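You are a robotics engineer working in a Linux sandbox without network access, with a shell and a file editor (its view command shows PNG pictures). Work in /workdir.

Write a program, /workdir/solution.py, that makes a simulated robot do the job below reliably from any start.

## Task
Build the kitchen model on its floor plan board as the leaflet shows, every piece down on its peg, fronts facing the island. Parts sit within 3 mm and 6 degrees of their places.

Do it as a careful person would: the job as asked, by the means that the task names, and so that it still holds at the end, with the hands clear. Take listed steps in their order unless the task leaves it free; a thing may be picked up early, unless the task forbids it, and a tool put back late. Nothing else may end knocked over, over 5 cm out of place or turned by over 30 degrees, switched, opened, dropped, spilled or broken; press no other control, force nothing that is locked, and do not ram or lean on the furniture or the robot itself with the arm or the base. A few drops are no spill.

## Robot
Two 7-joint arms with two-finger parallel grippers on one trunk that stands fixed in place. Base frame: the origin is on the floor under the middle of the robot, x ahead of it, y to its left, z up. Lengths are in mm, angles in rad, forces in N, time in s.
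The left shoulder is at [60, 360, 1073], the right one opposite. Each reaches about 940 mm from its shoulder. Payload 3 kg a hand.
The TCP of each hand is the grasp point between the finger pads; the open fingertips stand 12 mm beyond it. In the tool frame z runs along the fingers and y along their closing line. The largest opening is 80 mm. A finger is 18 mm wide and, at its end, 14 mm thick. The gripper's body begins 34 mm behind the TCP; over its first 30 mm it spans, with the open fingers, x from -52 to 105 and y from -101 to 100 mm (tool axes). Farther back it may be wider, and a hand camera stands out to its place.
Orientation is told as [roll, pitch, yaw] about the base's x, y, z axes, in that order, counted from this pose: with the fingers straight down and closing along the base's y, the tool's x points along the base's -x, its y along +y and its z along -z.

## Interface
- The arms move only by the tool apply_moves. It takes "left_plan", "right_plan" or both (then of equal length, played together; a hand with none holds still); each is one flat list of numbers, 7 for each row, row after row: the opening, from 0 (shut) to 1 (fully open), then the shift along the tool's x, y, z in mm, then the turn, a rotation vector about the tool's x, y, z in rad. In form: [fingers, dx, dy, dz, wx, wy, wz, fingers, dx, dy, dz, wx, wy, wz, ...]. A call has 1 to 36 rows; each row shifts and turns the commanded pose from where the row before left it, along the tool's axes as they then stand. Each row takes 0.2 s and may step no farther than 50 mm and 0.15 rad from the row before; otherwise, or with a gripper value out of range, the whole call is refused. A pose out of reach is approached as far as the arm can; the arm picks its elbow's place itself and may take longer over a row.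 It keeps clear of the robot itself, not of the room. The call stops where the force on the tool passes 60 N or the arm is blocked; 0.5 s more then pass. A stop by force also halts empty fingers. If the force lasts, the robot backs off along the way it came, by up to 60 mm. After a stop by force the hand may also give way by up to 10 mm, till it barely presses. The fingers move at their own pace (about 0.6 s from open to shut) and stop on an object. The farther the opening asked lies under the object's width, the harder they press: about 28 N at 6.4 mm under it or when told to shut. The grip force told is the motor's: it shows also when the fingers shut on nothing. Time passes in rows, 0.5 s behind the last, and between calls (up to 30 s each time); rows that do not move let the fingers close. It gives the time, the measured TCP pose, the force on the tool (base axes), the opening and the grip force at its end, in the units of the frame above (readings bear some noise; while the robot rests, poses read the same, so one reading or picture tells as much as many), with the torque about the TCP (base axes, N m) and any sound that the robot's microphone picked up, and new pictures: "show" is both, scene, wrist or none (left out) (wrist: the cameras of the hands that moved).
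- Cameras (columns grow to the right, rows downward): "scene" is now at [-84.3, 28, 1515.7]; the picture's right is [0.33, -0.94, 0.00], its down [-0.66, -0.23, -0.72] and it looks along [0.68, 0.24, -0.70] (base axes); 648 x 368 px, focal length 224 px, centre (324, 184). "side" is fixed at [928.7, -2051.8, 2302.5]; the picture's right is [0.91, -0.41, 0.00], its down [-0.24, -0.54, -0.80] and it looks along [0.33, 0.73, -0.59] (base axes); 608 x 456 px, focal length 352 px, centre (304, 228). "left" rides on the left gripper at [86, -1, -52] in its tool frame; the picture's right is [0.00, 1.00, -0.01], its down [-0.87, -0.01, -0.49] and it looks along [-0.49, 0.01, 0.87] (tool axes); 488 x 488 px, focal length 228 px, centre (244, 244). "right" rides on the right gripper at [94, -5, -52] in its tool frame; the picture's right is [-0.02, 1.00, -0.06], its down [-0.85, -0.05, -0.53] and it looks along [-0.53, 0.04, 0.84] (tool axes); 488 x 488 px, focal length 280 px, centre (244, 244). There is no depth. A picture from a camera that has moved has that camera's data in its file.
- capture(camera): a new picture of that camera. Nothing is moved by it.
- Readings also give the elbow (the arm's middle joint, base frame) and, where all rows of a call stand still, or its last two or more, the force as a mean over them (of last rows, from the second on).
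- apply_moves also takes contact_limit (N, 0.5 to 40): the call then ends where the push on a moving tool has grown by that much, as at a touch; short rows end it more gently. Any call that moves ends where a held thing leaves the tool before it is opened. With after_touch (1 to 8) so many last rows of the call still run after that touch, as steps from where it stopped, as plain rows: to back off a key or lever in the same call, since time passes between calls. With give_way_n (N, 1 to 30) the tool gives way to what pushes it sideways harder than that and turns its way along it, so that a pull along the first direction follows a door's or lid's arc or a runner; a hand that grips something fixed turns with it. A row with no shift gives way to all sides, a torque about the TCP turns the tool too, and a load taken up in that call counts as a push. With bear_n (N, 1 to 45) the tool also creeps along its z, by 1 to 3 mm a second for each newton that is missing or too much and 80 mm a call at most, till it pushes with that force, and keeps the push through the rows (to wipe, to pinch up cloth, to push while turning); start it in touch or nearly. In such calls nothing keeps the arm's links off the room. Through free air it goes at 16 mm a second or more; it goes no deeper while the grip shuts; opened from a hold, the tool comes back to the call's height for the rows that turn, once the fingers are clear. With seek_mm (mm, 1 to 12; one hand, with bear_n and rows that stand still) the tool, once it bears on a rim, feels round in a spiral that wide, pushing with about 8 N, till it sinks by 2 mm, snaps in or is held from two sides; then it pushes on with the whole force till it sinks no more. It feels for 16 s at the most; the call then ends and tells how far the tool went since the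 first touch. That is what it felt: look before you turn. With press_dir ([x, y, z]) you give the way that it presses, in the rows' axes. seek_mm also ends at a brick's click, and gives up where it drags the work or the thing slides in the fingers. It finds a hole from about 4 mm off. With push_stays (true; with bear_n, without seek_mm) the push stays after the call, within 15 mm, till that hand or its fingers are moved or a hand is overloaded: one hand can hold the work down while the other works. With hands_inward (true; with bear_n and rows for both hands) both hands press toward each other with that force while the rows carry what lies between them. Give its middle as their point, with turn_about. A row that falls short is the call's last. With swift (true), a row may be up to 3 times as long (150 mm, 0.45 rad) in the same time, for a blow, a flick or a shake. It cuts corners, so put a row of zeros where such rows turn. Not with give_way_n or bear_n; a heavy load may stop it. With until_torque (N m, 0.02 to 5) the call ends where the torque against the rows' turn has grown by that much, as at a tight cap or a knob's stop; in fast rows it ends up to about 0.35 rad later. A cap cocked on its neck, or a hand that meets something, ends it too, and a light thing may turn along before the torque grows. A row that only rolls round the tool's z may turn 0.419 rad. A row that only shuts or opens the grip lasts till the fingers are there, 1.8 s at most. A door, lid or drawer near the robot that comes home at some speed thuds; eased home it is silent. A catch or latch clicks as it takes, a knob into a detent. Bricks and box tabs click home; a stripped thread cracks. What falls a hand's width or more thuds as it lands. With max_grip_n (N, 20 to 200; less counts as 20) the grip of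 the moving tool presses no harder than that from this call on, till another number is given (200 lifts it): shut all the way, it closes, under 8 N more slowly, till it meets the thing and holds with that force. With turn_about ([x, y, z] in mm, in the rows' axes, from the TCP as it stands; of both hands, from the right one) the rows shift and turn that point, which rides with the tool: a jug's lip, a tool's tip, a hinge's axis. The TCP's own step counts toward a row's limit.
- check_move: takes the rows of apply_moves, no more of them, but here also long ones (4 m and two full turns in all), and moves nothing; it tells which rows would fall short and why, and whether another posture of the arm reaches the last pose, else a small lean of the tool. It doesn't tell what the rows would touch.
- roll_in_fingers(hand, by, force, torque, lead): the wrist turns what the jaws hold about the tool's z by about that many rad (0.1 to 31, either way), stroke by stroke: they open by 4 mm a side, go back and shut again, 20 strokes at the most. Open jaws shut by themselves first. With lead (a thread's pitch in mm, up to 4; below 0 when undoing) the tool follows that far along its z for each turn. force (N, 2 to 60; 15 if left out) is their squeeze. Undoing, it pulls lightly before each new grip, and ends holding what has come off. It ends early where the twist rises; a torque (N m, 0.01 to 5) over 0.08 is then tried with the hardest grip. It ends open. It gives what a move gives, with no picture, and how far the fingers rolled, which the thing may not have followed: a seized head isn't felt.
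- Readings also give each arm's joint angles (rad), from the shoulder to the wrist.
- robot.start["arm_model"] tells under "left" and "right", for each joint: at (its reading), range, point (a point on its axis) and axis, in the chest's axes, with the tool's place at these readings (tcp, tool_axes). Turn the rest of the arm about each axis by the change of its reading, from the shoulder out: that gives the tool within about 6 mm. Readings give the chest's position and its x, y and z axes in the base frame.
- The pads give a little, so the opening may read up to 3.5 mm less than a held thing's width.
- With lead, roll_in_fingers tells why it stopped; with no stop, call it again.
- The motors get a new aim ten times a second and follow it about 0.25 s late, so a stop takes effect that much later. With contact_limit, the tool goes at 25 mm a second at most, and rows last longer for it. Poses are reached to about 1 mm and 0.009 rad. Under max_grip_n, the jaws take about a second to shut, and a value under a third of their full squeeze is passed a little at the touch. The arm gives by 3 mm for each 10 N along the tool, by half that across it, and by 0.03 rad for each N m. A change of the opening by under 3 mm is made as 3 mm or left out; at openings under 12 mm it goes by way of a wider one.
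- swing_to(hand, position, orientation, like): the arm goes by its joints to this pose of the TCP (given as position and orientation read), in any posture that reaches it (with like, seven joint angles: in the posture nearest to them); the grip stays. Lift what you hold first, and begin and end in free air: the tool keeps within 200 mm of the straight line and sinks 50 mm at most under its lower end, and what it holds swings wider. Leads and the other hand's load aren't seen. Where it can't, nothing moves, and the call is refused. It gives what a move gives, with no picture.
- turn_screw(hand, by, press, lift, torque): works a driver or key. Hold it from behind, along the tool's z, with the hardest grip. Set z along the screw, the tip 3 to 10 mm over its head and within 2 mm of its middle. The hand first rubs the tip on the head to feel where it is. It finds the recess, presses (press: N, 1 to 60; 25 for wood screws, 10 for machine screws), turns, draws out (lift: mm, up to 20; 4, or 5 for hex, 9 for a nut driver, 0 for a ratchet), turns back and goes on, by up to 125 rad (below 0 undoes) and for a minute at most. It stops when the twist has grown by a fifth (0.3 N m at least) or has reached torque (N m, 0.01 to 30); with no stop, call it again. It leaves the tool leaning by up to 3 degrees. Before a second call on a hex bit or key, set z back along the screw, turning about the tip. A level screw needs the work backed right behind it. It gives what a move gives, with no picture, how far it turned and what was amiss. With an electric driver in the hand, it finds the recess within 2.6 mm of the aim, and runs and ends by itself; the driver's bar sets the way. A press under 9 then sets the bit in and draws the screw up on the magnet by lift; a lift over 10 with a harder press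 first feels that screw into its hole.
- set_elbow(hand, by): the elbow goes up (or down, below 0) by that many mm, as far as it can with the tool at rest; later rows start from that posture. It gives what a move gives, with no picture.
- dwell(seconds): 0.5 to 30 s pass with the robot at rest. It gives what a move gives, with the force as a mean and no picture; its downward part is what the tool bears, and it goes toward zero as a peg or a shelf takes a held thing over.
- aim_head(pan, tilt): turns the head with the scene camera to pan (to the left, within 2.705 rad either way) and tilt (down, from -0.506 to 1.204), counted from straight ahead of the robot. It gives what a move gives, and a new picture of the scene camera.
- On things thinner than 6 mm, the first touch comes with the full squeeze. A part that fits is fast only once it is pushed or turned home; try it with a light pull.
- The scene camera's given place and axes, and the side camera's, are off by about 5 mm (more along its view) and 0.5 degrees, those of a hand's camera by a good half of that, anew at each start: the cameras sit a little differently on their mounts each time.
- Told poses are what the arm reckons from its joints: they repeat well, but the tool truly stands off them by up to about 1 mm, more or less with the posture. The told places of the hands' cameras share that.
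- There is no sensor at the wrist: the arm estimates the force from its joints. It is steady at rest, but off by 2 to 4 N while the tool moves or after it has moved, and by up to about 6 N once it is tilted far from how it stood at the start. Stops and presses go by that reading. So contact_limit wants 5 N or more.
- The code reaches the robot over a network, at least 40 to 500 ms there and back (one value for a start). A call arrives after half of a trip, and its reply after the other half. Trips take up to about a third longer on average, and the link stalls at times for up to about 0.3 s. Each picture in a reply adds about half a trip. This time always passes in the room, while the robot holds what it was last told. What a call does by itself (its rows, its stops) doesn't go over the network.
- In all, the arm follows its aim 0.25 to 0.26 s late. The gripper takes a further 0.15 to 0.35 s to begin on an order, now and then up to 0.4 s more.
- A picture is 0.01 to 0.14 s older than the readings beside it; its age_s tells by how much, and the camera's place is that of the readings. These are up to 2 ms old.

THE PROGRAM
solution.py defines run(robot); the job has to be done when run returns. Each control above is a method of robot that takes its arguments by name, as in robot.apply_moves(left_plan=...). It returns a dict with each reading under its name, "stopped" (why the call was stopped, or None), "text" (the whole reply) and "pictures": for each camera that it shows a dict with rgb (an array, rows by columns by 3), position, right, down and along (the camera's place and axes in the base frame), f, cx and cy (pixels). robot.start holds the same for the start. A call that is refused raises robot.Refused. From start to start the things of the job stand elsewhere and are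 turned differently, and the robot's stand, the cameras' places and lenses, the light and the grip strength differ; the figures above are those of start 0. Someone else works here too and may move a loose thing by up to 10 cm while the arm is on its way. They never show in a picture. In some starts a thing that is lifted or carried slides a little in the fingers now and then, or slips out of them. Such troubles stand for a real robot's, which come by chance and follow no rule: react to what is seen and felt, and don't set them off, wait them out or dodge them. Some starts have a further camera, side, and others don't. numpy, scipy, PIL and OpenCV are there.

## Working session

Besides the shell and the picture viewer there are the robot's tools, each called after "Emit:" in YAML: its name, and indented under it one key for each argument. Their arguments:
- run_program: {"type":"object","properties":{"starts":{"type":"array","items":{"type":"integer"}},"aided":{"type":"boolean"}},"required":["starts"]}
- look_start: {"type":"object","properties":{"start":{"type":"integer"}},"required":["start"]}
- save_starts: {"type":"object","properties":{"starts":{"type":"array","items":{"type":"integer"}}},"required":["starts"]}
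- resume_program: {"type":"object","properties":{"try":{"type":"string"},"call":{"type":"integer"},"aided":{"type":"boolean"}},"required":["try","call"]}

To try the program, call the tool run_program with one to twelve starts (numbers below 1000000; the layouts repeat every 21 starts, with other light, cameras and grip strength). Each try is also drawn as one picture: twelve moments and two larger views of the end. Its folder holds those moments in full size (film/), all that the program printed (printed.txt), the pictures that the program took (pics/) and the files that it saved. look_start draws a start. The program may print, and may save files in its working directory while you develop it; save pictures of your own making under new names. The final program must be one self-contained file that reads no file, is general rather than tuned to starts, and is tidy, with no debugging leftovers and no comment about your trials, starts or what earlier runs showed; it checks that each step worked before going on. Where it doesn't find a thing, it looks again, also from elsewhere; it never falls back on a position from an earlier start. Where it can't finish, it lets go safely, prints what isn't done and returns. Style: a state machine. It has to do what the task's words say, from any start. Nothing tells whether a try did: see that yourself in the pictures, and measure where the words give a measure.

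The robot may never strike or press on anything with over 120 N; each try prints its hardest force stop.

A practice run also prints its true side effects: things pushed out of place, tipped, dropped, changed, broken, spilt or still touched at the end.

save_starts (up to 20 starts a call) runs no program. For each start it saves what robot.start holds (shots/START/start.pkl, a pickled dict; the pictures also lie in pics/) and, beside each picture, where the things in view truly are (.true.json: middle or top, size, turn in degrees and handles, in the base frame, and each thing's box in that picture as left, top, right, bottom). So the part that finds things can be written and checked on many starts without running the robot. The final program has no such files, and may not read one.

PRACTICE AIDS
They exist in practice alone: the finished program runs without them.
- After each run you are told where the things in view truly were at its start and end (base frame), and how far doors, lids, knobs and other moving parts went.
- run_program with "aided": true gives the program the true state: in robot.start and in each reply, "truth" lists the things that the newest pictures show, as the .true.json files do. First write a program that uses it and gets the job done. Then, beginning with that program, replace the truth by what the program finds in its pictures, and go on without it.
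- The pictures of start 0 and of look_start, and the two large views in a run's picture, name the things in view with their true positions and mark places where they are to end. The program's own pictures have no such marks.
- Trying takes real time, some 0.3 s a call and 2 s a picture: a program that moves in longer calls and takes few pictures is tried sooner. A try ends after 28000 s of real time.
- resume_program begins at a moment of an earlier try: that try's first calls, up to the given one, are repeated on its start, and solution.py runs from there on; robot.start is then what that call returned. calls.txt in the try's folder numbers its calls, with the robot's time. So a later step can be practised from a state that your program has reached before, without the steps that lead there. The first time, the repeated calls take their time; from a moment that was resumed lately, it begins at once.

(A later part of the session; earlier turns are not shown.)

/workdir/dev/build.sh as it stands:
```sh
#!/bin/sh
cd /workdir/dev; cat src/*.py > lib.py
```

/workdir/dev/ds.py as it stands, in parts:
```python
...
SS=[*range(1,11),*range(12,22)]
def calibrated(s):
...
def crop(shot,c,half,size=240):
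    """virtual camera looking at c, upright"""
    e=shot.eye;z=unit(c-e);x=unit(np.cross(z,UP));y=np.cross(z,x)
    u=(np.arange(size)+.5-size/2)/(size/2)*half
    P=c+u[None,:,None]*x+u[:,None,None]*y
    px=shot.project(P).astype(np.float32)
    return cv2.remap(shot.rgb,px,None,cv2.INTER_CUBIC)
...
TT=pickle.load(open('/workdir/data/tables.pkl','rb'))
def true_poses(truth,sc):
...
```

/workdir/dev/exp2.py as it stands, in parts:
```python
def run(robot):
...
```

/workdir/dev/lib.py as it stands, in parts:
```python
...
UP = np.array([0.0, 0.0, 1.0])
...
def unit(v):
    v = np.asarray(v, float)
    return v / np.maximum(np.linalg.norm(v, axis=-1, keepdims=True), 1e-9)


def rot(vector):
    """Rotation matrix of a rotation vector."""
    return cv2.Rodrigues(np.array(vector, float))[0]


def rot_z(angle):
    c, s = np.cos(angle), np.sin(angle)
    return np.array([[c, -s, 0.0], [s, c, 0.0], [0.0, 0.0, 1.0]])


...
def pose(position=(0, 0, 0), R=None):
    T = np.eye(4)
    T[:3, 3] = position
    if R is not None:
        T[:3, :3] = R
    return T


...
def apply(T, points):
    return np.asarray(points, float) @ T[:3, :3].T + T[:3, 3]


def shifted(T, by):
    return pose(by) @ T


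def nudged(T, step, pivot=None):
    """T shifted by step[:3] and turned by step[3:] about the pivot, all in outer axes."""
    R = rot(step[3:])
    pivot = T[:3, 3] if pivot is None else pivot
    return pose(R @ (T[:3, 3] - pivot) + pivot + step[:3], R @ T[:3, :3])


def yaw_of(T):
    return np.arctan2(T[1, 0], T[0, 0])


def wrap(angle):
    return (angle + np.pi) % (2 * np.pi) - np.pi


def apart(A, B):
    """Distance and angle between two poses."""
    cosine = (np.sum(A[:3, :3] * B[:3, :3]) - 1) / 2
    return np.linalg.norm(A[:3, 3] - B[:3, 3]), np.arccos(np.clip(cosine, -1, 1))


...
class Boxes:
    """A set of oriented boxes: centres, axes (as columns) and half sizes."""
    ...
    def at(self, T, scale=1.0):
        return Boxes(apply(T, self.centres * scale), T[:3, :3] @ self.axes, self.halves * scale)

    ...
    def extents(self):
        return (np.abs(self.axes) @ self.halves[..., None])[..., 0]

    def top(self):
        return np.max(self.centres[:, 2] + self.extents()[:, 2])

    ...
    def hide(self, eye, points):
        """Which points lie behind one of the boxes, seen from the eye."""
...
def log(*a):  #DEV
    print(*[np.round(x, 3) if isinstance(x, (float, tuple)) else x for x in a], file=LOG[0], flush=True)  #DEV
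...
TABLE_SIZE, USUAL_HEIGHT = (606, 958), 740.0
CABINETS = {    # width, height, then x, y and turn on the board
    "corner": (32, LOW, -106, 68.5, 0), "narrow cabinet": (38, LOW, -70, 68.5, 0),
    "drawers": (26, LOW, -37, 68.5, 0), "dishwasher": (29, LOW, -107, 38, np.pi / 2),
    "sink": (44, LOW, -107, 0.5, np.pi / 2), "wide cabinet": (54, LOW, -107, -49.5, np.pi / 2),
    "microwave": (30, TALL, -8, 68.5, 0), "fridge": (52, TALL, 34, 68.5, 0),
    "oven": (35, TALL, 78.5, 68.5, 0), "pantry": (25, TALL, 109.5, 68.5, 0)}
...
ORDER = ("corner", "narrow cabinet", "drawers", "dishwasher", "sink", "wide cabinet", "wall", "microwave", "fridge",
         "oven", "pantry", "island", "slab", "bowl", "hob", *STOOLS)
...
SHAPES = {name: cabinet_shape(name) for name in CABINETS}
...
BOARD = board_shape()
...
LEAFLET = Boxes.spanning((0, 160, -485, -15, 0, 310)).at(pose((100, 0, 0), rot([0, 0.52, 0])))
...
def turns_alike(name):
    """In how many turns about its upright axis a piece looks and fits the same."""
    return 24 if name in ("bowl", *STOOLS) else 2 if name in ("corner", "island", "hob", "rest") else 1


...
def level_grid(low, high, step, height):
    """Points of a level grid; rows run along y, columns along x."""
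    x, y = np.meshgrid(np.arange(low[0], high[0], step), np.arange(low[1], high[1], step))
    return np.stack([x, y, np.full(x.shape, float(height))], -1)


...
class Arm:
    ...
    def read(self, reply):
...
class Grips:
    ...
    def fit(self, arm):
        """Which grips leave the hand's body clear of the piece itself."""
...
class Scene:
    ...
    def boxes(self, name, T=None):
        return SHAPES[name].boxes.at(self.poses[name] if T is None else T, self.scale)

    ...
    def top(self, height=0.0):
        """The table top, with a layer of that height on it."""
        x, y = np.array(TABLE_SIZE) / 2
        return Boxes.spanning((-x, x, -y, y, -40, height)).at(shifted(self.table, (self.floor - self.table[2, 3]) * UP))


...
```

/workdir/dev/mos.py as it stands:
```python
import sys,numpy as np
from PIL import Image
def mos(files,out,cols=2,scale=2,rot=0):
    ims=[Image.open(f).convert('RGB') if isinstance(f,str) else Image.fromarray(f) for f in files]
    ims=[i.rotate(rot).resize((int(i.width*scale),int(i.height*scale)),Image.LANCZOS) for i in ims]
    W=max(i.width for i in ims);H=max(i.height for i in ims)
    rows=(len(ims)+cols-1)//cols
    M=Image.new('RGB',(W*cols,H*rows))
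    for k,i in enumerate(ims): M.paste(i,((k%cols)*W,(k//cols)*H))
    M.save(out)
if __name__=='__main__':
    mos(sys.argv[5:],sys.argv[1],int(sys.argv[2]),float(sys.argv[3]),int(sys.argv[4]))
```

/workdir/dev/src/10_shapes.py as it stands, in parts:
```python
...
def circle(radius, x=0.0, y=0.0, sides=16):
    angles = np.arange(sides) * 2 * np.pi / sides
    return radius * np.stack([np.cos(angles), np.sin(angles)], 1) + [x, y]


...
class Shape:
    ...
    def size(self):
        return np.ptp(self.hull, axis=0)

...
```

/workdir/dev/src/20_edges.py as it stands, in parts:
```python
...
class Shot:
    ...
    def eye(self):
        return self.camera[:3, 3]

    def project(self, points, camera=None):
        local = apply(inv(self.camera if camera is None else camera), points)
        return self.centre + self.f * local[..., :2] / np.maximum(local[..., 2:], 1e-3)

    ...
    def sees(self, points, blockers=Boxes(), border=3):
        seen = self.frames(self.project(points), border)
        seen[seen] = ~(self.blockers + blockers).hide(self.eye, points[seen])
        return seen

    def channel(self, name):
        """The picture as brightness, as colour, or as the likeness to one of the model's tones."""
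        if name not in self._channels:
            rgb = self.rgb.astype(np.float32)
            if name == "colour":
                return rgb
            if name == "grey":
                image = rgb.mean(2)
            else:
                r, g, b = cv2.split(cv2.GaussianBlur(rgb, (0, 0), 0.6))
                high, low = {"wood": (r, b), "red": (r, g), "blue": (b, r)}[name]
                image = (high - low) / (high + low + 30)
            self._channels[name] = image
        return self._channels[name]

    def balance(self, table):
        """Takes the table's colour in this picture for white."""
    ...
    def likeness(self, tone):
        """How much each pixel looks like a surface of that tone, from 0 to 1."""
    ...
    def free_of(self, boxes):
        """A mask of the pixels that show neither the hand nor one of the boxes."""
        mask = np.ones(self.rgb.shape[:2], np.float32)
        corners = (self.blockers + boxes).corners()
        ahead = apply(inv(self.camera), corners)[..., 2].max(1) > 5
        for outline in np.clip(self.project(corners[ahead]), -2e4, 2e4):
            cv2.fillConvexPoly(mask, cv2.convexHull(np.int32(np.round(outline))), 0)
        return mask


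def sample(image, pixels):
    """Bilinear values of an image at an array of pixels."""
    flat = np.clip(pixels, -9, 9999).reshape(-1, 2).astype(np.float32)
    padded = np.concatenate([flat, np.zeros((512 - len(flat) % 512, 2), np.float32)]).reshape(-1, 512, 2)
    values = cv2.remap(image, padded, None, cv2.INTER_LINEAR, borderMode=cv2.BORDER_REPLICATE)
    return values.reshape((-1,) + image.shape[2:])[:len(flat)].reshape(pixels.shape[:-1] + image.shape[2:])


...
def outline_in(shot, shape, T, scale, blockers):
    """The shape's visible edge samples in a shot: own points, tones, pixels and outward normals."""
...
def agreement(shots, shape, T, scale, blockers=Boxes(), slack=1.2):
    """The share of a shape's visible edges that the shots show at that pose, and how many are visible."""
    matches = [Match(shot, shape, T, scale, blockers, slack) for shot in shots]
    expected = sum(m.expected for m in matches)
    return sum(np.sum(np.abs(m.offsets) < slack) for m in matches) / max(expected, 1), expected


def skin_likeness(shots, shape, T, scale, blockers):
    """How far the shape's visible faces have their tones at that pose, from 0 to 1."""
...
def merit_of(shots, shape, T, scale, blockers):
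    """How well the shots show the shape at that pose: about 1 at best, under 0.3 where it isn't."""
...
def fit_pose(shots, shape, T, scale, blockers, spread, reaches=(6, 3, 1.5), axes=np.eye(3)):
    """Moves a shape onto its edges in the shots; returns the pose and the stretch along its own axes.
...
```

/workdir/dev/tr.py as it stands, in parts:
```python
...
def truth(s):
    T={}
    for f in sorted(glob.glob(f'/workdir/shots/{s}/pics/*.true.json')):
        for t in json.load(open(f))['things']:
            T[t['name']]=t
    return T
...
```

View /tmp/lay1.png

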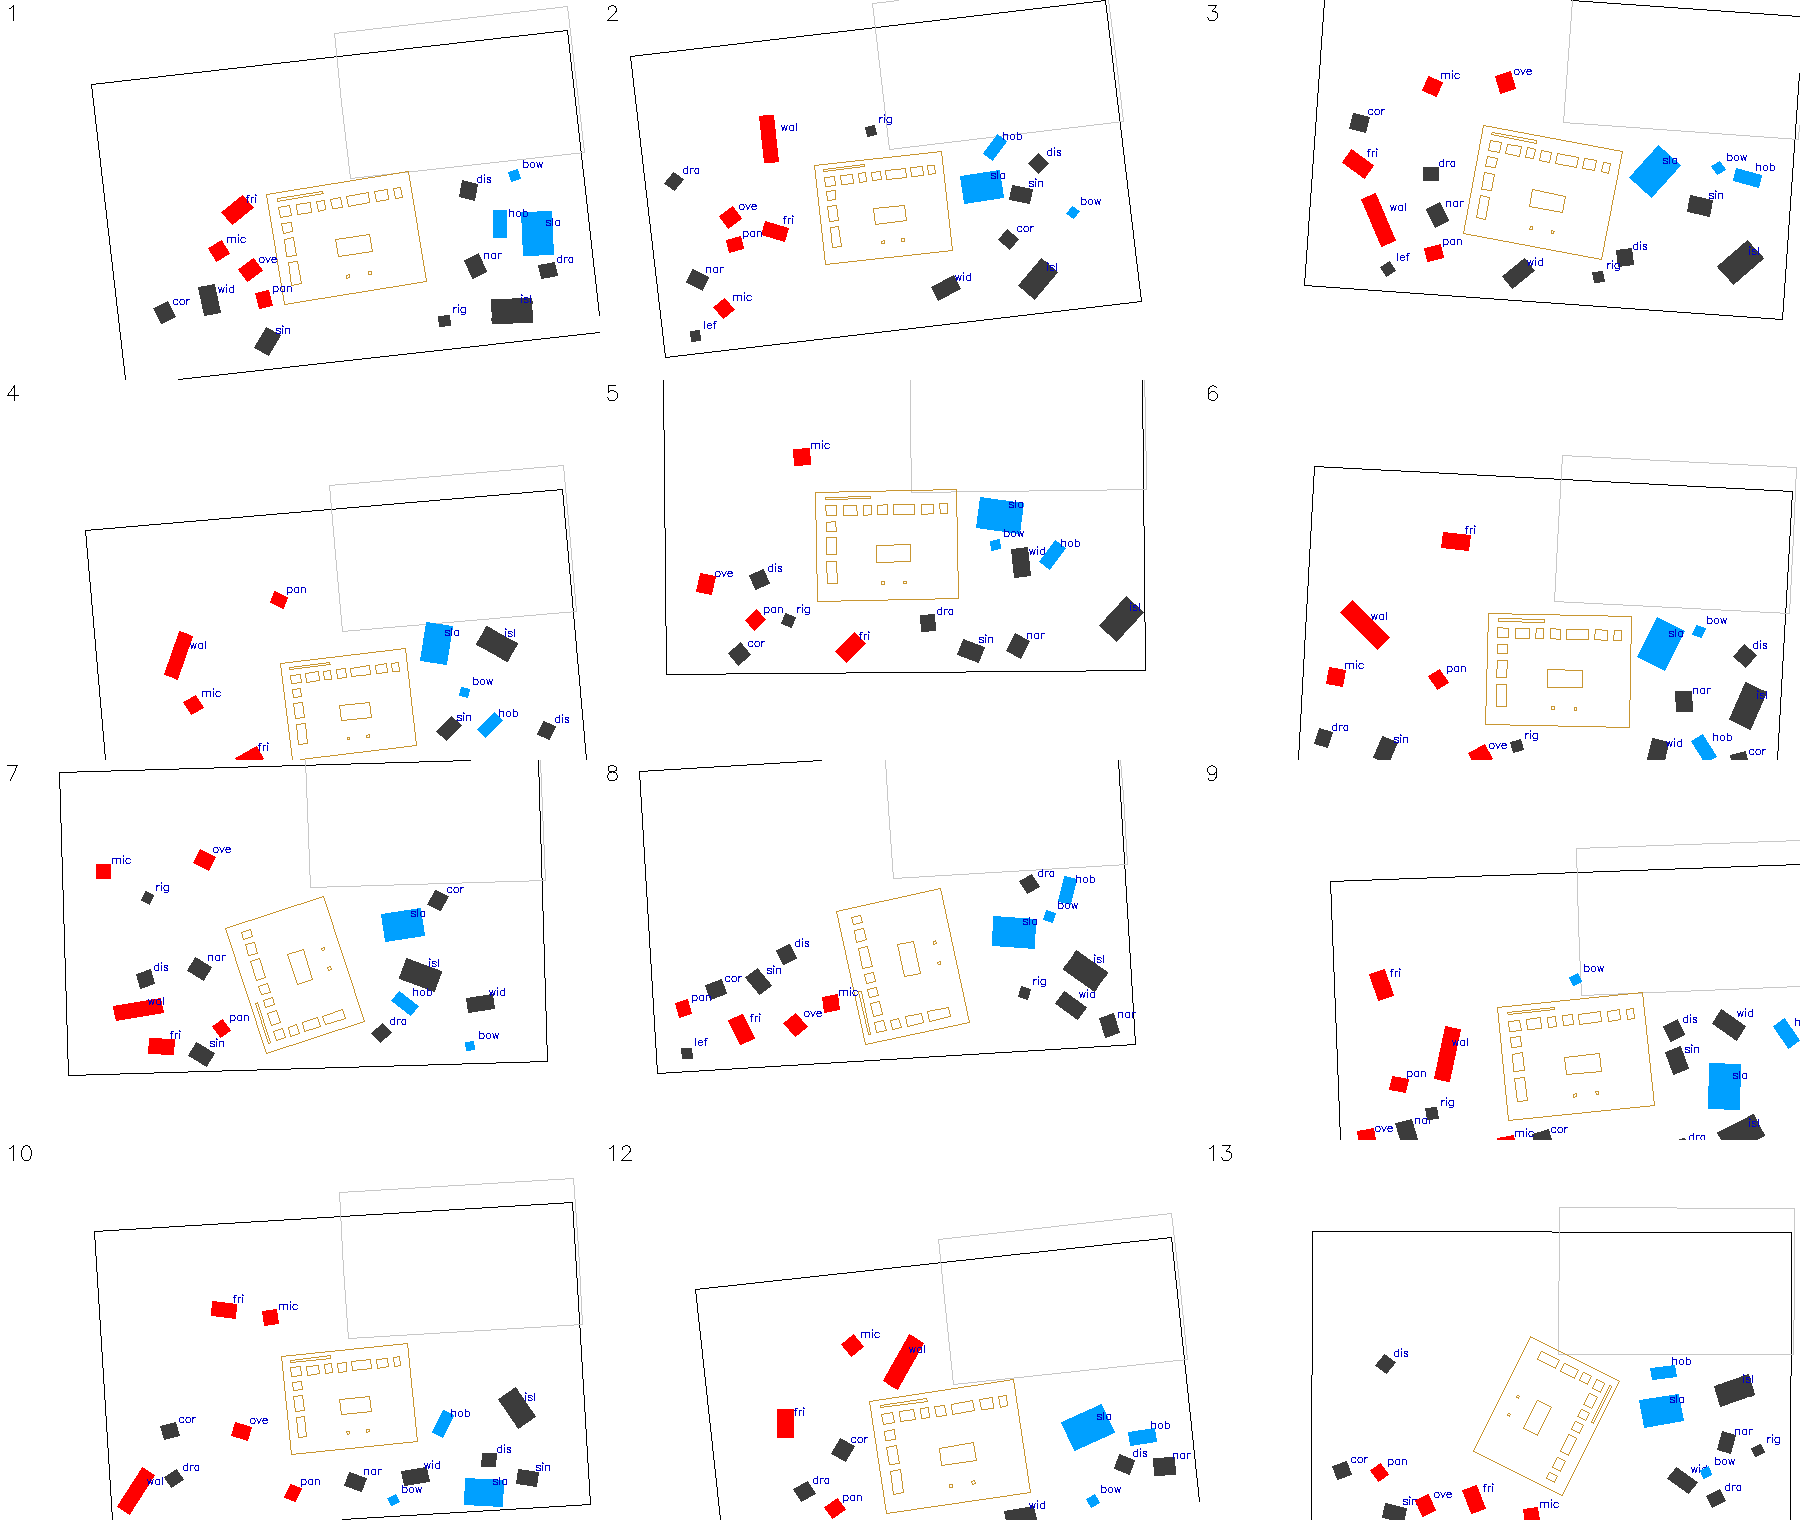

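View /tmp/lay.png

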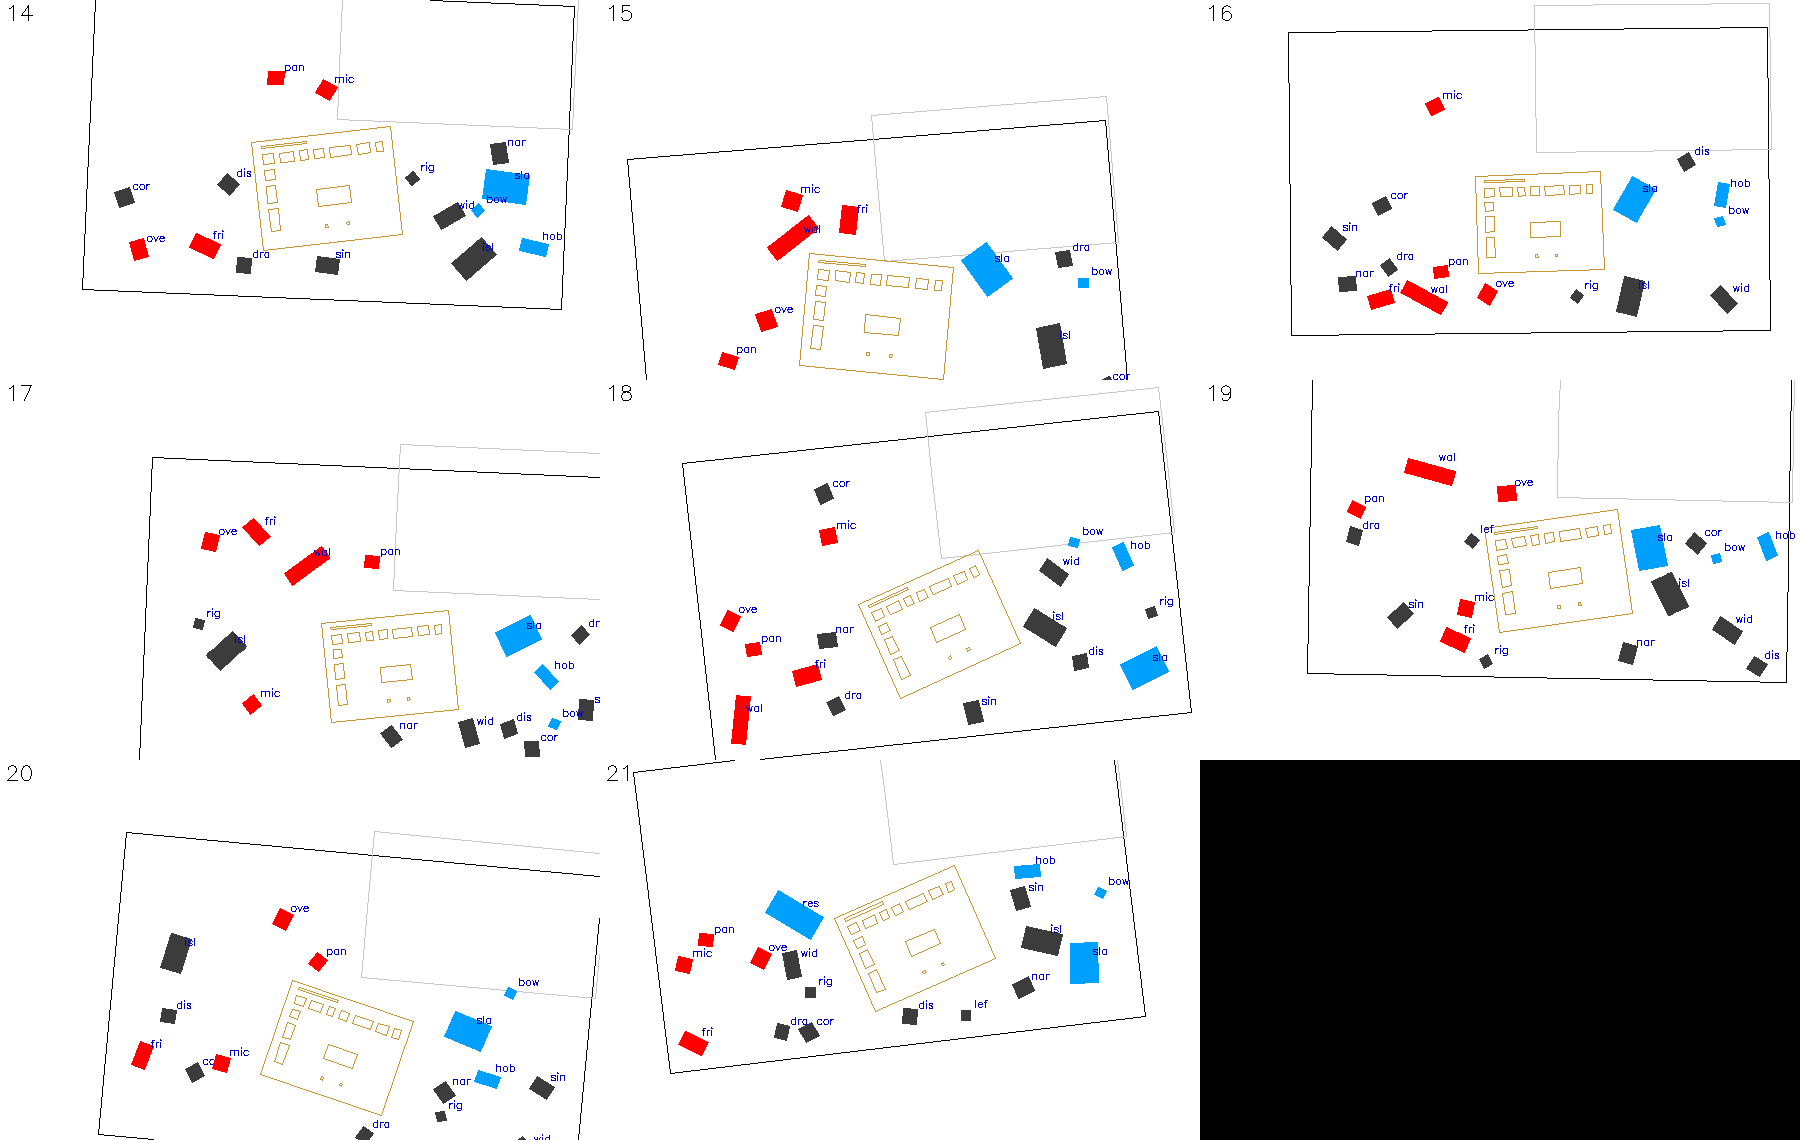

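```bash
cd /workdir/dev && cat tr.py t5.py crops.py; python3 - <<'E'
from tr import *
import numpy as np
for s in range(40):
    try: T=truth(s)
    except Exception as e: print(s,e); continue
    T=T if isinstance(T,list) else list(T.values())
    g=lambda n:[t for t in T if t['name']==n]
    b=g('floor plan board');w=g('cupboard wall block');r=g('peg rest')
    z=b[0]['foot_top_z'][0] if b else 0
    print(s,s%21,[ (t['centre'][:2],t['yaw'],t['tilt'],np.round(np.array(t['foot_top_z'])-z,1).tolist(),t['size']) for t in w+r])
E
```

```text
import json,glob,pickle
def truth(s):
    T={}
    for f in sorted(glob.glob(f'/workdir/shots/{s}/pics/*.true.json')):
        for t in json.load(open(f))['things']:
            T[t['name']]=t
    return T
def start(s): return pickle.load(open(f'/workdir/shots/{s}/start.pkl','rb'))
from ds import *
from mos import mos
ims=[]
for s in (1,4,7,13,15,18):
    d=calibrated(s);T=TT[s];sc=d['scale']
    shots=[sh.balance(T) for sh in d['shots'][4:]]
    known=LEAFLET.at(T)+BOARD.boxes[:1].at(d['board'],sc)
    free=[sh.free_of(known) for sh in shots]
    def comp(tones,z):
        g=apply(T,level_grid((-303,-479),(303,479),2,z*sc));num=0;den=.02
        for sh,f in zip(shots,free):
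            px=sh.project(g);w=sample(f,px)*sh.frames(px)*np.minimum(1,300/np.linalg.norm(g-sh.eye,axis=2))**3
            num=num+w*np.max([sample(sh.likeness(t),px) for t in tones],0);den=den+w
        return (num/den).T[::-1,::-1]
    ims+=[np.uint8(255*np.dstack(x)) for x in ([comp(['dark','stone'],10),comp(['dark'],100),comp(['stone'],46)],[comp(['red'],35),comp(['wood'],13),comp(['blue'],12)],[comp(['stone'],10)]*3)]
mos(ims,'/tmp/o.png',3,1)
from ds import *
import sys
from mos import mos
name=sys.argv[1];half=float(sys.argv[2]);per=int(sys.argv[3]);ss=[int(x) for x in sys.argv[4:]] or SS
ims=[]
for s in ss:
    d=calibrated(s)
    for k,t in d['truth'].items():
        if name in k:
            c=np.array(t['centre'],float)
            v=sorted([sh for sh in d['shots'] if sh.sees(c[None],border=50)[0]],key=lambda sh:np.linalg.norm(sh.eye-c)/sh.f)
            for sh in v[:per]:
                im=crop(sh,c,half,200);cv2.putText(im,str(s),(2,12),0,.45,(255,0,255));ims.append(im)
mos(ims[:48],'/tmp/o.png',8,1)
0 0 [([780.0, 425.0], 51.0, 0, [10.0, 115.0], [95.0, 29.0, 105.0])]
1 1 [([856.0, 388.0], -168.0, 98, [0.0, 47.0], [104.0, 32.0, 115.0])]
2 2 [([823.0, 463.0], -174.0, 0, [0.0, 102.0], [93.0, 29.0, 103.0])]
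3 3 [([661.0, 444.0], -157.0, 0, [0.0, 113.0], [102.0, 31.0, 113.0])]
4 4 [([550.0, 444.0], 160.0, 0, [0.0, 100.0], [91.0, 28.0, 100.0])]
5 5 [([846.0, 544.0], -111.0, 86, [-5.0, 34.0], [102.0, 31.0, 113.0])]
6 6 [([611.0, 471.0], 45.0, 0, [0.0, 115.0], [104.0, 32.0, 115.0])]
7 7 [([602.0, 524.0], 100.0, 0, [0.0, 106.0], [96.0, 29.0, 106.0])]
8 8 [([906.0, 468.0], 0.0, 78, [-14.0, 47.0], [99.0, 30.0, 110.0])]
9 9 [([513.0, 306.0], -12.0, 0, [0.0, 116.0], [106.0, 32.0, 117.0])]
10 10 [([399.0, 529.0], 147.0, 0, [0.0, 102.0], [92.0, 28.0, 101.0])]
11 11 [([734.0, 311.0], -149.0, 0, [0.0, 115.0], [105.0, 32.0, 116.0])]
12 12 [([657.0, 194.0], -30.0, 0, [0.0, 117.0], [106.0, 32.0, 117.0])]
13 13 [([639.0, 338.0], -169.0, 78, [-13.0, 48.0], [93.0, 29.0, 103.0])]
14 14 [([814.0, 452.0], -172.0, 87, [-3.0, 33.0], [102.0, 31.0, 112.0])]
15 15 [([625.0, 415.0], 128.0, 0, [0.0, 116.0], [105.0, 32.0, 116.0])]
16 16 [([506.0, 353.0], 61.0, 0, [0.0, 100.0], [91.0, 28.0, 100.0])]
17 17 [([729.0, 187.0], -54.0, 0, [0.0, 102.0], [93.0, 28.0, 102.0])]
18 18 [([421.0, 519.0], -6.0, 0, [1.0, 106.0], [96.0, 29.0, 106.0])]
19 19 [([917.0, 341.0], -106.0, 0, [0.0, 108.0], [98.0, 30.0, 108.0])]
20 20 [([700.0, 353.0], 170.0, 87, [-3.0, 30.0], [93.0, 28.0, 102.0])]
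21 0 [([794.0, 398.0], 55.0, 98, [5.0, 49.0], [95.0, 29.0, 105.0])]
22 1 [([856.0, 388.0], -168.0, 98, [0.0, 47.0], [104.0, 32.0, 115.0])]
23 2 [([823.0, 463.0], -174.0, 0, [0.0, 102.0], [93.0, 29.0, 103.0])]
24 3 [([661.0, 444.0], -157.0, 0, [0.0, 113.0], [102.0, 31.0, 113.0])]
25 4 [([550.0, 444.0], 160.0, 0, [0.0, 100.0], [91.0, 28.0, 100.0])]
26 5 [([847.0, 544.0], -111.0, 86, [-5.0, 34.0], [102.0, 31.0, 113.0])]
27 6 [([611.0, 471.0], 45.0, 0, [0.0, 115.0], [104.0, 32.0, 115.0])]
28 7 [([602.0, 524.0], 100.0, 0, [0.0, 106.0], [96.0, 29.0, 106.0])]
29 8 [([908.0, 471.0], 3.0, 78, [-14.0, 38.0], [99.0, 30.0, 110.0])]
30 9 [([513.0, 306.0], -12.0, 0, [0.0, 116.0], [106.0, 32.0, 117.0])]
31 10 [([399.0, 529.0], 147.0, 0, [0.0, 102.0], [92.0, 28.0, 101.0])]
32 11 [([734.0, 311.0], -149.0, 0, [0.0, 115.0], [105.0, 32.0, 116.0])]
33 12 [([657.0, 194.0], -30.0, 0, [0.0, 117.0], [106.0, 32.0, 117.0])]
34 13 [([637.0, 336.0], -169.0, 78, [-13.0, 48.0], [93.0, 29.0, 103.0])]
35 14 [([814.0, 454.0], -172.0, 86, [-5.0, 34.0], [102.0, 31.0, 112.0])]
36 15 [([625.0, 415.0], 128.0, 0, [0.0, 116.0], [105.0, 32.0, 116.0])]
37 16 [([506.0, 353.0], 61.0, 0, [0.0, 100.0], [91.0, 28.0, 100.0])]
38 17 [([729.0, 187.0], -54.0, 0, [0.0, 102.0], [93.0, 28.0, 102.0])]
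39 18 [([421.0, 519.0], -6.0, 0, [1.0, 106.0], [96.0, 29.0, 106.0])]
```

```bash
cd /workdir/dev && python3 crops.py "cupboard wall" 115 4 1 5 8 13 14 20 21 2 3 10
```

```text
(no output)
```

View /tmp/o.png

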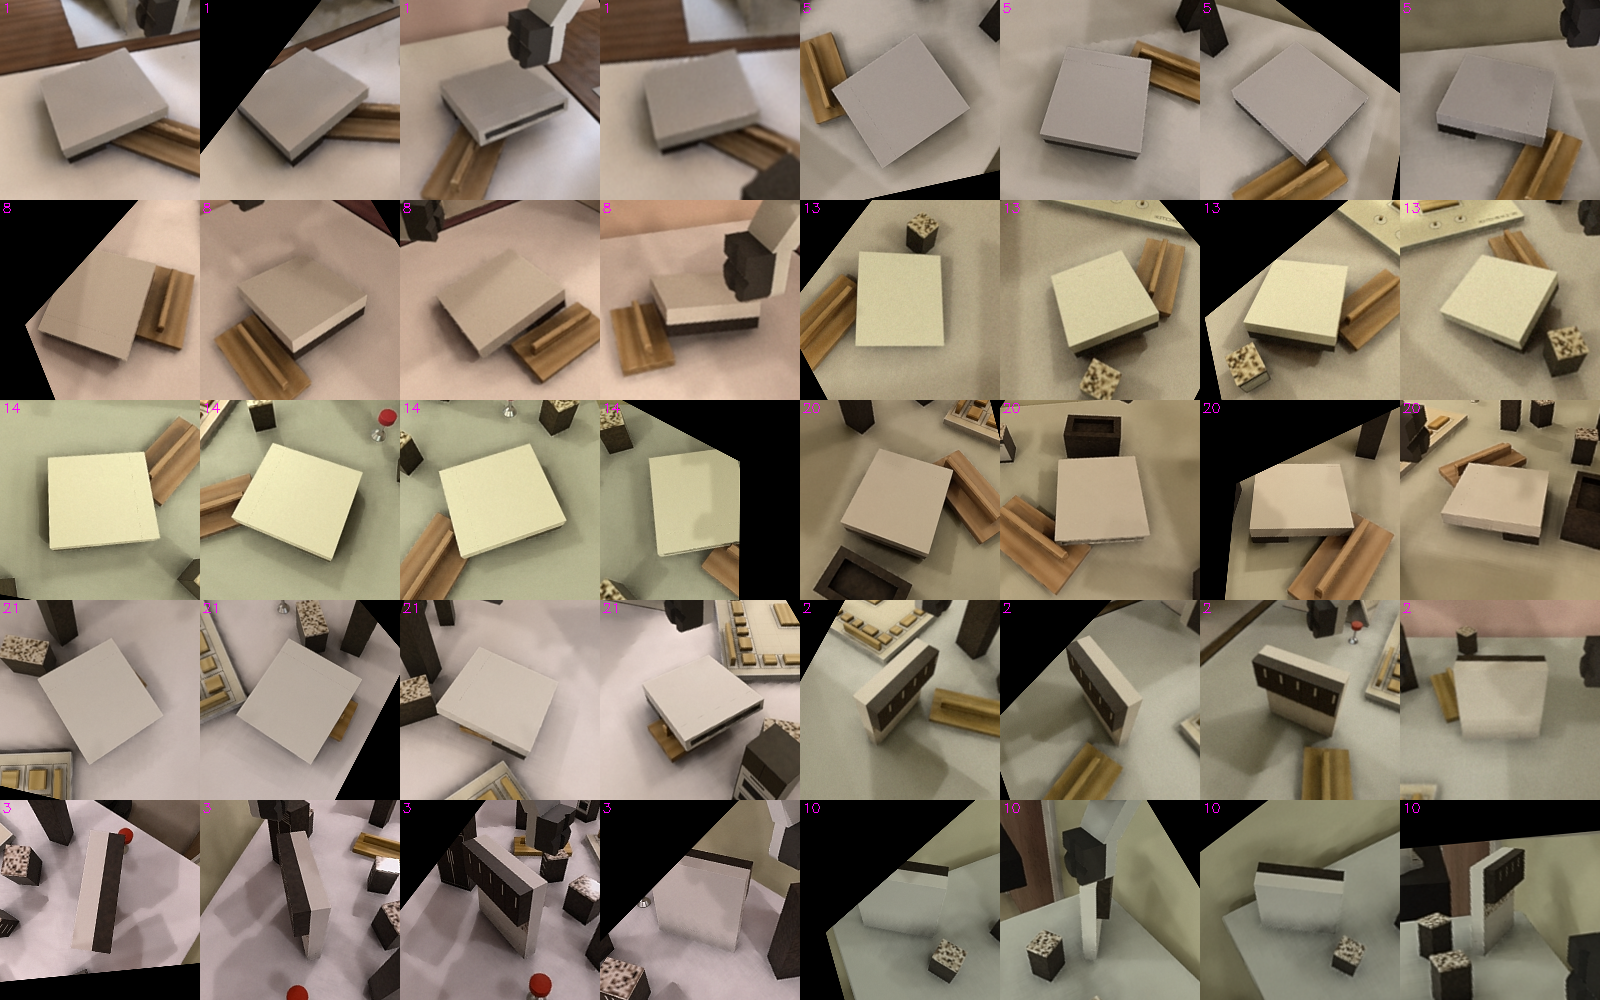

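```bash
cd /workdir/dev && cp src/35_hunt.py old_hunt.py && cat > src/35_hunt.py <<'E'


def resting(shape, scale, R, position):
    """The pose with that orientation whose lowest point is at the position's height, its middle above it."""
    offset = R @ shape.middle * scale
    offset[2] = (shape.hull * scale @ R[2]).min()
    return pose(position - offset, R)


def best_shots(shots, point, blockers, count=6):
    """A few shots that show the point from close by and from different sides."""
    shots = [shot for shot in shots if shot.sees(point[None], blockers, 12)[0]]
    rays = np.array([shot.eye - point for shot in shots]).reshape(-1, 3)
    worth, chosen = 1 / np.maximum(np.linalg.norm(rays, axis=1), 200), []
    for _ in range(min(count, len(shots))):
        i = worth.argmax()
        if chosen and worth[i] < 1 / 800:
            break
        chosen.append(shots[i])
        worth *= np.clip(np.linalg.norm(unit(rays) - unit(rays[i]), axis=1) / 0.6, 0, 1) ** 0.5
    return chosen


class Search:
    """Looks for pieces in a set of shots, wherever these show nothing that is known already."""

    STEP = 2.5

    def __init__(self, shots, table, scale, known):
        self.shots, self.scale, self.known, self.table = shots, scale, known, table
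        half = np.array(TABLE_SIZE) / 2 + 10
        self.grid = np.float32(apply(table, level_grid(-half, half, self.STEP, 0)) * [1, 1, 0])
        self.free = [shot.free_of(known) for shot in shots]
        self._layers = {}

    def layer(self, tone, height):
        """For each place at that height, how much the shots show that tone there, or which way their edges run."""
        key = tone, 3 * round(height / 3)
        if key not in self._layers:
            points, total, weights = self.grid + key[1] * UP, 0.0, 0.03
            for shot, free in zip(self.shots, self.free):
                pixels = shot.project(points)
                weight = sample(free, pixels) * np.minimum(1, 300 / np.linalg.norm(points - shot.eye, axis=2)) ** 3
                if tone == "edge":
                    dy, dx = np.gradient(sample(shot.channel("soft"), pixels), axis=(0, 1))
                    values = np.sum((dx + 1j * dy) ** 2, 2) / (np.sum(dx * dx + dy * dy, 2) + 0.045 ** 2)
                else:
                    values = sample(shot.likeness(tone), pixels)
                total, weights = total + weight * values, weights + weight
            self._layers[key] = total / weights
        return self._layers[key]

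    def filled(self, shape, T):
        """For each place, how much the shots allow the key part of a shape that rests like T to have its middle there."""
        box, tone = shape.key[0].at(T, self.scale), shape.key[1]
        if box.top() < shape.boxes.at(T, self.scale).top() - 12 * self.scale and tone == "dark":
            return ndimage.gaussian_filter(self.layer("plain", box.top()), 6)
        tones = ("dark", "stone") if tone == "dark" else (tone,)
        low, high = (np.minimum(1, sum(self.layer(tone, box.centres[0, 2] + share * box.extents()[0, 2])
                                       for tone in tones)) for share in (-0.55, 0.85))
        return ndimage.gaussian_filter(np.sqrt(low * high), 0.45 * box.extents()[0, :2].min() / self.STEP, mode="constant")

    def guesses(self, name, R, floor, count):
        """Rough poses of a piece that rests with orientation R, bar a turn, each with a score."""
        shape = SHAPES[name]
        T = resting(shape, self.scale, R, floor * UP)
        T = shifted(T, -shape.key[0].at(T, self.scale).centres[0] * [1, 1, 0])
        filled = self.filled(shape, T)
        rows, columns = np.nonzero(filled > 0.35)
        rims = shape.samples[((shape.samples[:, 2:4] @ R[2]).max(1) > 0.9) & (np.abs(shape.samples[:, 1] @ R[2]) < 0.4)]
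        rims = rims[~shape.cores.hide(shape.middle + 1e4 * R[2], rims[:, 0])]
        rims = rims[::max(1, len(rims) // 36)]
        points, tangents = apply(T, rims[:, 0] * self.scale), rims[:, 1] @ R.T @ [1, 1j, 0]
        layers = [np.complex64(np.pad(self.layer("edge", z), 60)).ravel() for z in points[:, 2]]
        stride = self.grid.shape[1] + 120
        cells = (rows + 60) * stride + columns + 60
        alike = max(turns_alike(name), 2 * (name in CABINETS)) if abs(R[2, 2]) > 0.99 else 1
        yaws = np.arange(0, 6.27 / alike, min(0.26, 8 / np.linalg.norm(np.abs(R[:2]) @ shape.size)))
        scores = np.zeros((len(yaws), len(cells)), np.float32)
        for score, turn in zip(scores, np.exp(1j * yaws)):
            offsets = np.round(points @ [1, 1j, 0] * turn / self.STEP)
            for layer, offset, way in zip(layers, offsets, np.complex64(np.conj(tangents * turn) ** 2)):
                score -= (layer[cells + int(offset.imag * stride + offset.real)] * way).real
        best = (0.1 + scores.max(0) / len(points)) * filled[rows, columns]
        for _ in range(min(count, len(cells))):
            i = best.argmax()
            if best[i] > 0.05:
                R = self.table[:3, :3] @ rot_z(yaws[scores[:, i].argmax()])
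                yield best[i], pose(self.grid[rows[i], columns[i]], R) @ T
            best[np.hypot(rows - rows[i], columns - columns[i]) * self.STEP < 22] = 0

    def settle(self, name, guess):
        """The best fit near a guess, tried also turned by quarters: merit and pose."""
        shape, fits = SHAPES[name], []
        middle = apply(guess, shape.middle * self.scale)
        shots = best_shots(self.shots, middle, self.known)
        sides = np.sort(shape.size[np.argsort(np.abs(guess[2, :3]))[:2]])
        alike = turns_alike(name) if abs(guess[2, 2]) > 0.99 else 1
        for yaw in np.arange(0, 6.2 / alike, np.pi / 2 if sides[1] < 1.3 * sides[0] else np.pi):
            T, _ = fit_pose(shots, shape, nudged(guess, np.array([0, 0, 0, 0, 0, yaw]), middle), self.scale, self.known,
                            [4, 4, 0, 0, 0, 0.15 * (alike < 3)], (4, 2.5, 1.5))
            fits.append((merit_of(shots, shape, T, self.scale, self.known), T))
        return max(fits, key=lambda fit: fit[0])

    def candidates(self, name, turns, floor, count):
        guesses = sorted((g for R in turns for g in self.guesses(name, R, floor, count)), key=lambda g: -g[0])[:count]
        return [self.settle(name, T) for score, T in guesses if score > 0.45 * guesses[0][0]]
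E
python3 - <<'E'
import re
p='/workdir/dev/src/20_edges.py';s=open(p).read()
s=s.replace('''                image = rgb.mean(2)
''','''                image = rgb.mean(2)
            elif name == "soft":
                image = np.log(cv2.GaussianBlur(rgb, (0, 0), 1.0) + 20)
''')
s=s.replace('''        mask = np.ones(self.rgb.shape[:2], np.float32)
''','''        mask = np.pad(np.ones(np.array(self.rgb.shape[:2]) - 6, np.float32), 3)
''')
open(p,'w').write(s)
E
sh build.sh; cat > t7.py <<'E'
from ds import *
for s in [int(x) for x in sys.argv[1:]] or SS:
    d=calibrated(s);T=TT[s];sc=d['scale'];P=true_poses(d['truth'].values(),sc)
    shots=[sh.balance(T) for sh in d['shots'][4:]]
    S=Search(shots,T,sc,LEAFLET.at(T)+BOARD.boxes.at(d['board'],sc))
    for n in [*ORDER[:-1],'rest']:
        t=time.time();C=list(S.guesses(n,np.eye(3),d['board'][2,3],7))
        def lab(X):
            mid=lambda k,X:apply(X,SHAPES[k].middle*sc)[:2] if k in SHAPES else 1e4
            k=min(P,key=lambda k:np.linalg.norm(mid(k,P[k])-mid(n,X)));dd=np.linalg.norm(mid(k,P[k])-mid(n,X));a=apart(P[k],X)[1]
            return '?' if dd>25 else k[:4] if k!=n else f'OK({dd:.1f},{np.degrees(a):.0f})'
        print(s,n,round(time.time()-t,1),' '.join(f'{m:.2f}:{lab(X)}' for m,X in C))
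    w=d['truth']['cupboard wall block']
    if w['tilt']>5:
      for a in (78,88,98):
        t=time.time();C=list(S.guesses('wall',rot([np.radians(a),0,0]),d['board'][2,3],4))
        print(a,w['tilt'],round(time.time()-t,1),[(round(float(m),2),np.round(apply(X,SHAPES['wall'].middle*sc)-w['centre']).tolist(),round(np.degrees(wrap(yaw_of(X)-np.radians(w['yaw']))))) for m,X in C])
E
python3 t7.py 4 1
```

```text
4 corner 1.1 0.56:OK(0.7,0) 0.56:isla 0.53:narr 0.51:wide 0.51:draw 0.50:isla 0.46:dish
4 narrow cabinet 0.1 0.59:OK(2.4,5) 0.57:isla 0.53:corn 0.52:wide 0.49:isla 0.44:draw 0.42:oven
4 drawers 0.1 0.59:OK(2.2,174) 0.53:corn 0.52:narr 0.50:isla 0.48:isla 0.46:dish 0.43:wide
4 dishwasher 0.1 0.57:isla 0.57:draw 0.55:corn 0.55:isla 0.53:narr 0.47:OK(1.7,93) 0.47:wide
4 sink 0.1 0.62:isla 0.55:narr 0.52:wide 0.49:draw 0.46:corn 0.41:oven 0.39:isla
4 wide cabinet 0.2 0.77:isla 0.60:OK(0.8,179) 0.49:narr 0.44:draw 0.39:oven 0.37:corn 0.37:oven
4 wall 1.2 0.50:OK(3.7,1) 0.43:? 0.40:OK(18.6,1) 0.40:? 0.36:? 0.35:? 0.35:?
4 microwave 0.6 0.66:oven 0.57:OK(0.8,96) 0.47:pant 0.40:? 0.38:frid 0.37:? 0.36:?
4 fridge 0.1 0.51:oven 0.50:OK(0.7,0) 0.43:micr 0.39:? 0.37:? 0.34:pant 0.34:?
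4 oven 0.1 0.62:OK(3.7,3) 0.47:micr 0.43:pant 0.41:frid 0.41:? 0.36:? 0.34:?
4 pantry 0.1 0.57:OK(1.1,179) 0.56:oven 0.55:micr 0.48:? 0.39:frid 0.37:? 0.34:?
4 island 0.4 0.85:OK(0.3,2) 0.40:wide 0.38:OK(23.3,2) 0.34:draw 0.34:OK(23.9,2) 0.33:narr 0.31:narr
4 slab 0.6 0.53:OK(0.9,0) 0.25:OK(23.1,27) 0.25:? 0.22:OK(21.8,28) 0.21:OK(22.6,168) 0.20:? 0.20:narr
4 bowl 0.5 0.67:OK(1.1,69)
4 hob 0.1 0.48:OK(0.5,2) 0.38:slab 0.37:? 0.31:? 0.27:slab 0.26:slab 0.23:?
4 left stool 0.6 0.44:righ 0.35:?
4 rest 0.6 0.54:? 0.37:? 0.30:? 0.23:? 0.22:? 0.18:? 0.17:?
1 corner 1.1 0.60:OK(1.6,2) 0.50:draw 0.49:dish 0.47:wide 0.47:isla 0.45:narr 0.43:sink
1 narrow cabinet 0.1 0.53:OK(0.7,0) 0.53:corn 0.51:isla 0.47:wide 0.44:isla 0.44:dish 0.43:draw
1 drawers 0.1 0.54:corn 0.51:sink 0.48:dish 0.48:OK(1.0,4) 0.46:wide 0.45:narr 0.42:wide
1 dishwasher 0.1 0.60:corn 0.51:OK(1.0,176) 0.47:wide 0.47:narr 0.47:sink 0.46:draw 0.45:wide
1 sink 0.1 0.56:isla 0.53:narr 0.49:wide 0.47:corn 0.42:OK(6.4,5) 0.40:isla 0.39:dish
1 wide cabinet 0.1 0.63:isla 0.56:OK(1.7,3) 0.46:corn 0.41:narr 0.38:sink 0.37:dish 0.34:dish
1 wall 1.2 0.48:? 0.43:? 0.43:? 0.39:? 0.38:? 0.38:? 0.38:?
1 microwave 0.6 0.66:OK(1.5,176) 0.62:pant 0.61:oven 0.55:frid 0.49:? 0.44:frid 0.42:?
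1 fridge 0.1 0.72:OK(1.4,1) 0.52:oven 0.48:? 0.46:micr 0.43:? 0.39:pant 0.39:pant
1 oven 0.1 0.70:OK(1.1,0) 0.58:frid 0.57:pant 0.56:micr 0.48:? 0.40:? 0.33:?
1 pantry 0.1 0.74:OK(0.4,2) 0.62:micr 0.53:oven 0.53:? 0.52:frid 0.41:frid 0.41:?
1 island 0.4 0.78:OK(0.8,179) 0.35:OK(22.6,179) 0.33:wide 0.32:frid 0.32:OK(22.7,179) 0.31:wide 0.28:corn
1 slab 0.7 0.42:OK(2.0,3) 0.26:OK(23.5,6) 0.26:OK(22.6,3) 0.21:OK(21.5,11) 0.20:hob 0.17:? 0.17:OK(21.9,15)
1 bowl 0.6 0.46:OK(2.4,74)
1 hob 0.2 0.56:OK(2.0,180) 0.30:slab 0.26:slab 0.25:? 0.24:? 0.22:? 0.22:?
1 left stool 0.6 0.36:? 0.32:righ
1 rest 0.6 0.32:? 0.26:? 0.24:? 0.14:? 0.13:? 0.12:? 0.11:?
78 98 3.8 [(0.6, [0.0, 6.0, -11.0], -90), (0.52, [9.0, -2.0, -11.0], 177), (0.45, [1.0, 27.0, -11.0], -87), (0.41, [-2.0, 24.0, -11.0], 177)]
88 98 1.8 [(0.65, [4.0, 8.0, -9.0], -89), (0.54, [4.0, 6.0, -9.0], -173), (0.54, [3.0, 8.0, -9.0], 93), (0.53, [2.0, 4.0, -9.0], 2)]
98 98 2.0 [(0.77, [-1.0, -2.0, -0.0], 0), (0.52, [3.0, -7.0, -0.0], -84), (0.48, [-1.0, 6.0, -0.0], -176), (0.48, [-5.0, 17.0, -0.0], -84)]
```

```bash
cd /workdir/dev && cat > t8.py <<'E'
from ds import *
from mos import mos
def over(shot,n,T,sc,half,size=200,blockers=Boxes()):
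    c=apply(T,SHAPES[n].middle*sc);im=crop(shot,c,half,size)
    pts=apply(T,outline_in(shot,SHAPES[n],T,sc,blockers)[0]*sc)
    e=shot.eye;z=unit(c-e);x=unit(np.cross(z,UP));y=np.cross(z,x);r=pts-e;r=r/(r@z)[:,None]*np.linalg.norm(c-e)
    for u,v in np.stack([r@x,r@y],1)/half*size/2+size/2-.5: cv2.circle(im,(int(round(u)),int(round(v))),0,(0,255,0),-1)
    return im
if __name__=='__main__':
  ims=[]
  for s in (3,6,9,12):
    d=calibrated(s);T=TT[s];sc=d['scale']
    shots=[sh.balance(T) for sh in d['shots'][4:]]
    S=Search(shots,T,sc,LEAFLET.at(T)+BOARD.boxes.at(d['board'],sc))
    for n,half,k in (('bowl',16,3),('left stool',28,2),('rest',70,3)):
        m,X=max(S.candidates(n,[np.eye(3)],d['board'][2,3],2),key=lambda c:c[0])
        sh=best_shots(shots,X[:3,3],Boxes(),8)
        print(s,n,m,fit_pose(sh,SHAPES[n],X,sc,Boxes(),[3,3,0,0,0,.05*(n=='rest'),.1,.1,.1])[1],agreement(sh,SHAPES[n],X,sc),skin_likeness(sh,SHAPES[n],X,sc,Boxes()))
        ims+=[over(x,n,X,sc,half) for x in sh[:k]]
  mos(ims,'/tmp/o.png',8,1)
E
python3 t8.py
```

```text
3 bowl 0.25283246998166936 [0.81 0.8  0.93] (np.float64(0.3318777292576419), 229) 0.7427476897817868
3 left stool 0.4618166495906213 [0.92 0.91 0.96] (np.float64(0.5615763546798029), 406) 0.8099500475719417
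3 rest 0.2562131134942412 [0.92 0.92 0.69] (np.float64(0.24290220820189273), 634) 0.8000627524205858
6 bowl 0.2846917569141133 [0.82 0.79 0.98] (np.float64(0.42290748898678415), 227) 0.7247089905648642
6 left stool 0.6096677181512316 [0.91 0.92 0.97] (np.float64(0.6588785046728972), 428) 0.882031664565246
6 rest 0.19189043675641276 [1.   0.87 0.72] (np.float64(0.298932384341637), 562) 0.685159275365978
9 bowl 0.35575366474220105 [0.83 0.81 0.96] (np.float64(0.3892857142857143), 280) 0.8553217043817124
9 left stool 0.5602078783771218 [0.97 0.92 0.97] (np.float64(0.6955307262569832), 358) 0.8286799902355386
9 rest 0.14823883068177984 [0.92 0.92 0.65] (np.float64(0.2), 630) 0.7240745229387633
12 bowl 0.42362035968303546 [0.83 0.85 0.95] (np.float64(0.45353159851301117), 269) 0.842024298600911
12 left stool 0.7145730322220755 [0.98 0.99 0.97] (np.float64(0.8554216867469879), 166) 0.8764699295979749
12 rest 0.1902590981215939 [0.93 0.92 0.74] (np.float64(0.2370486656200942), 637) 0.7021147544238644
```

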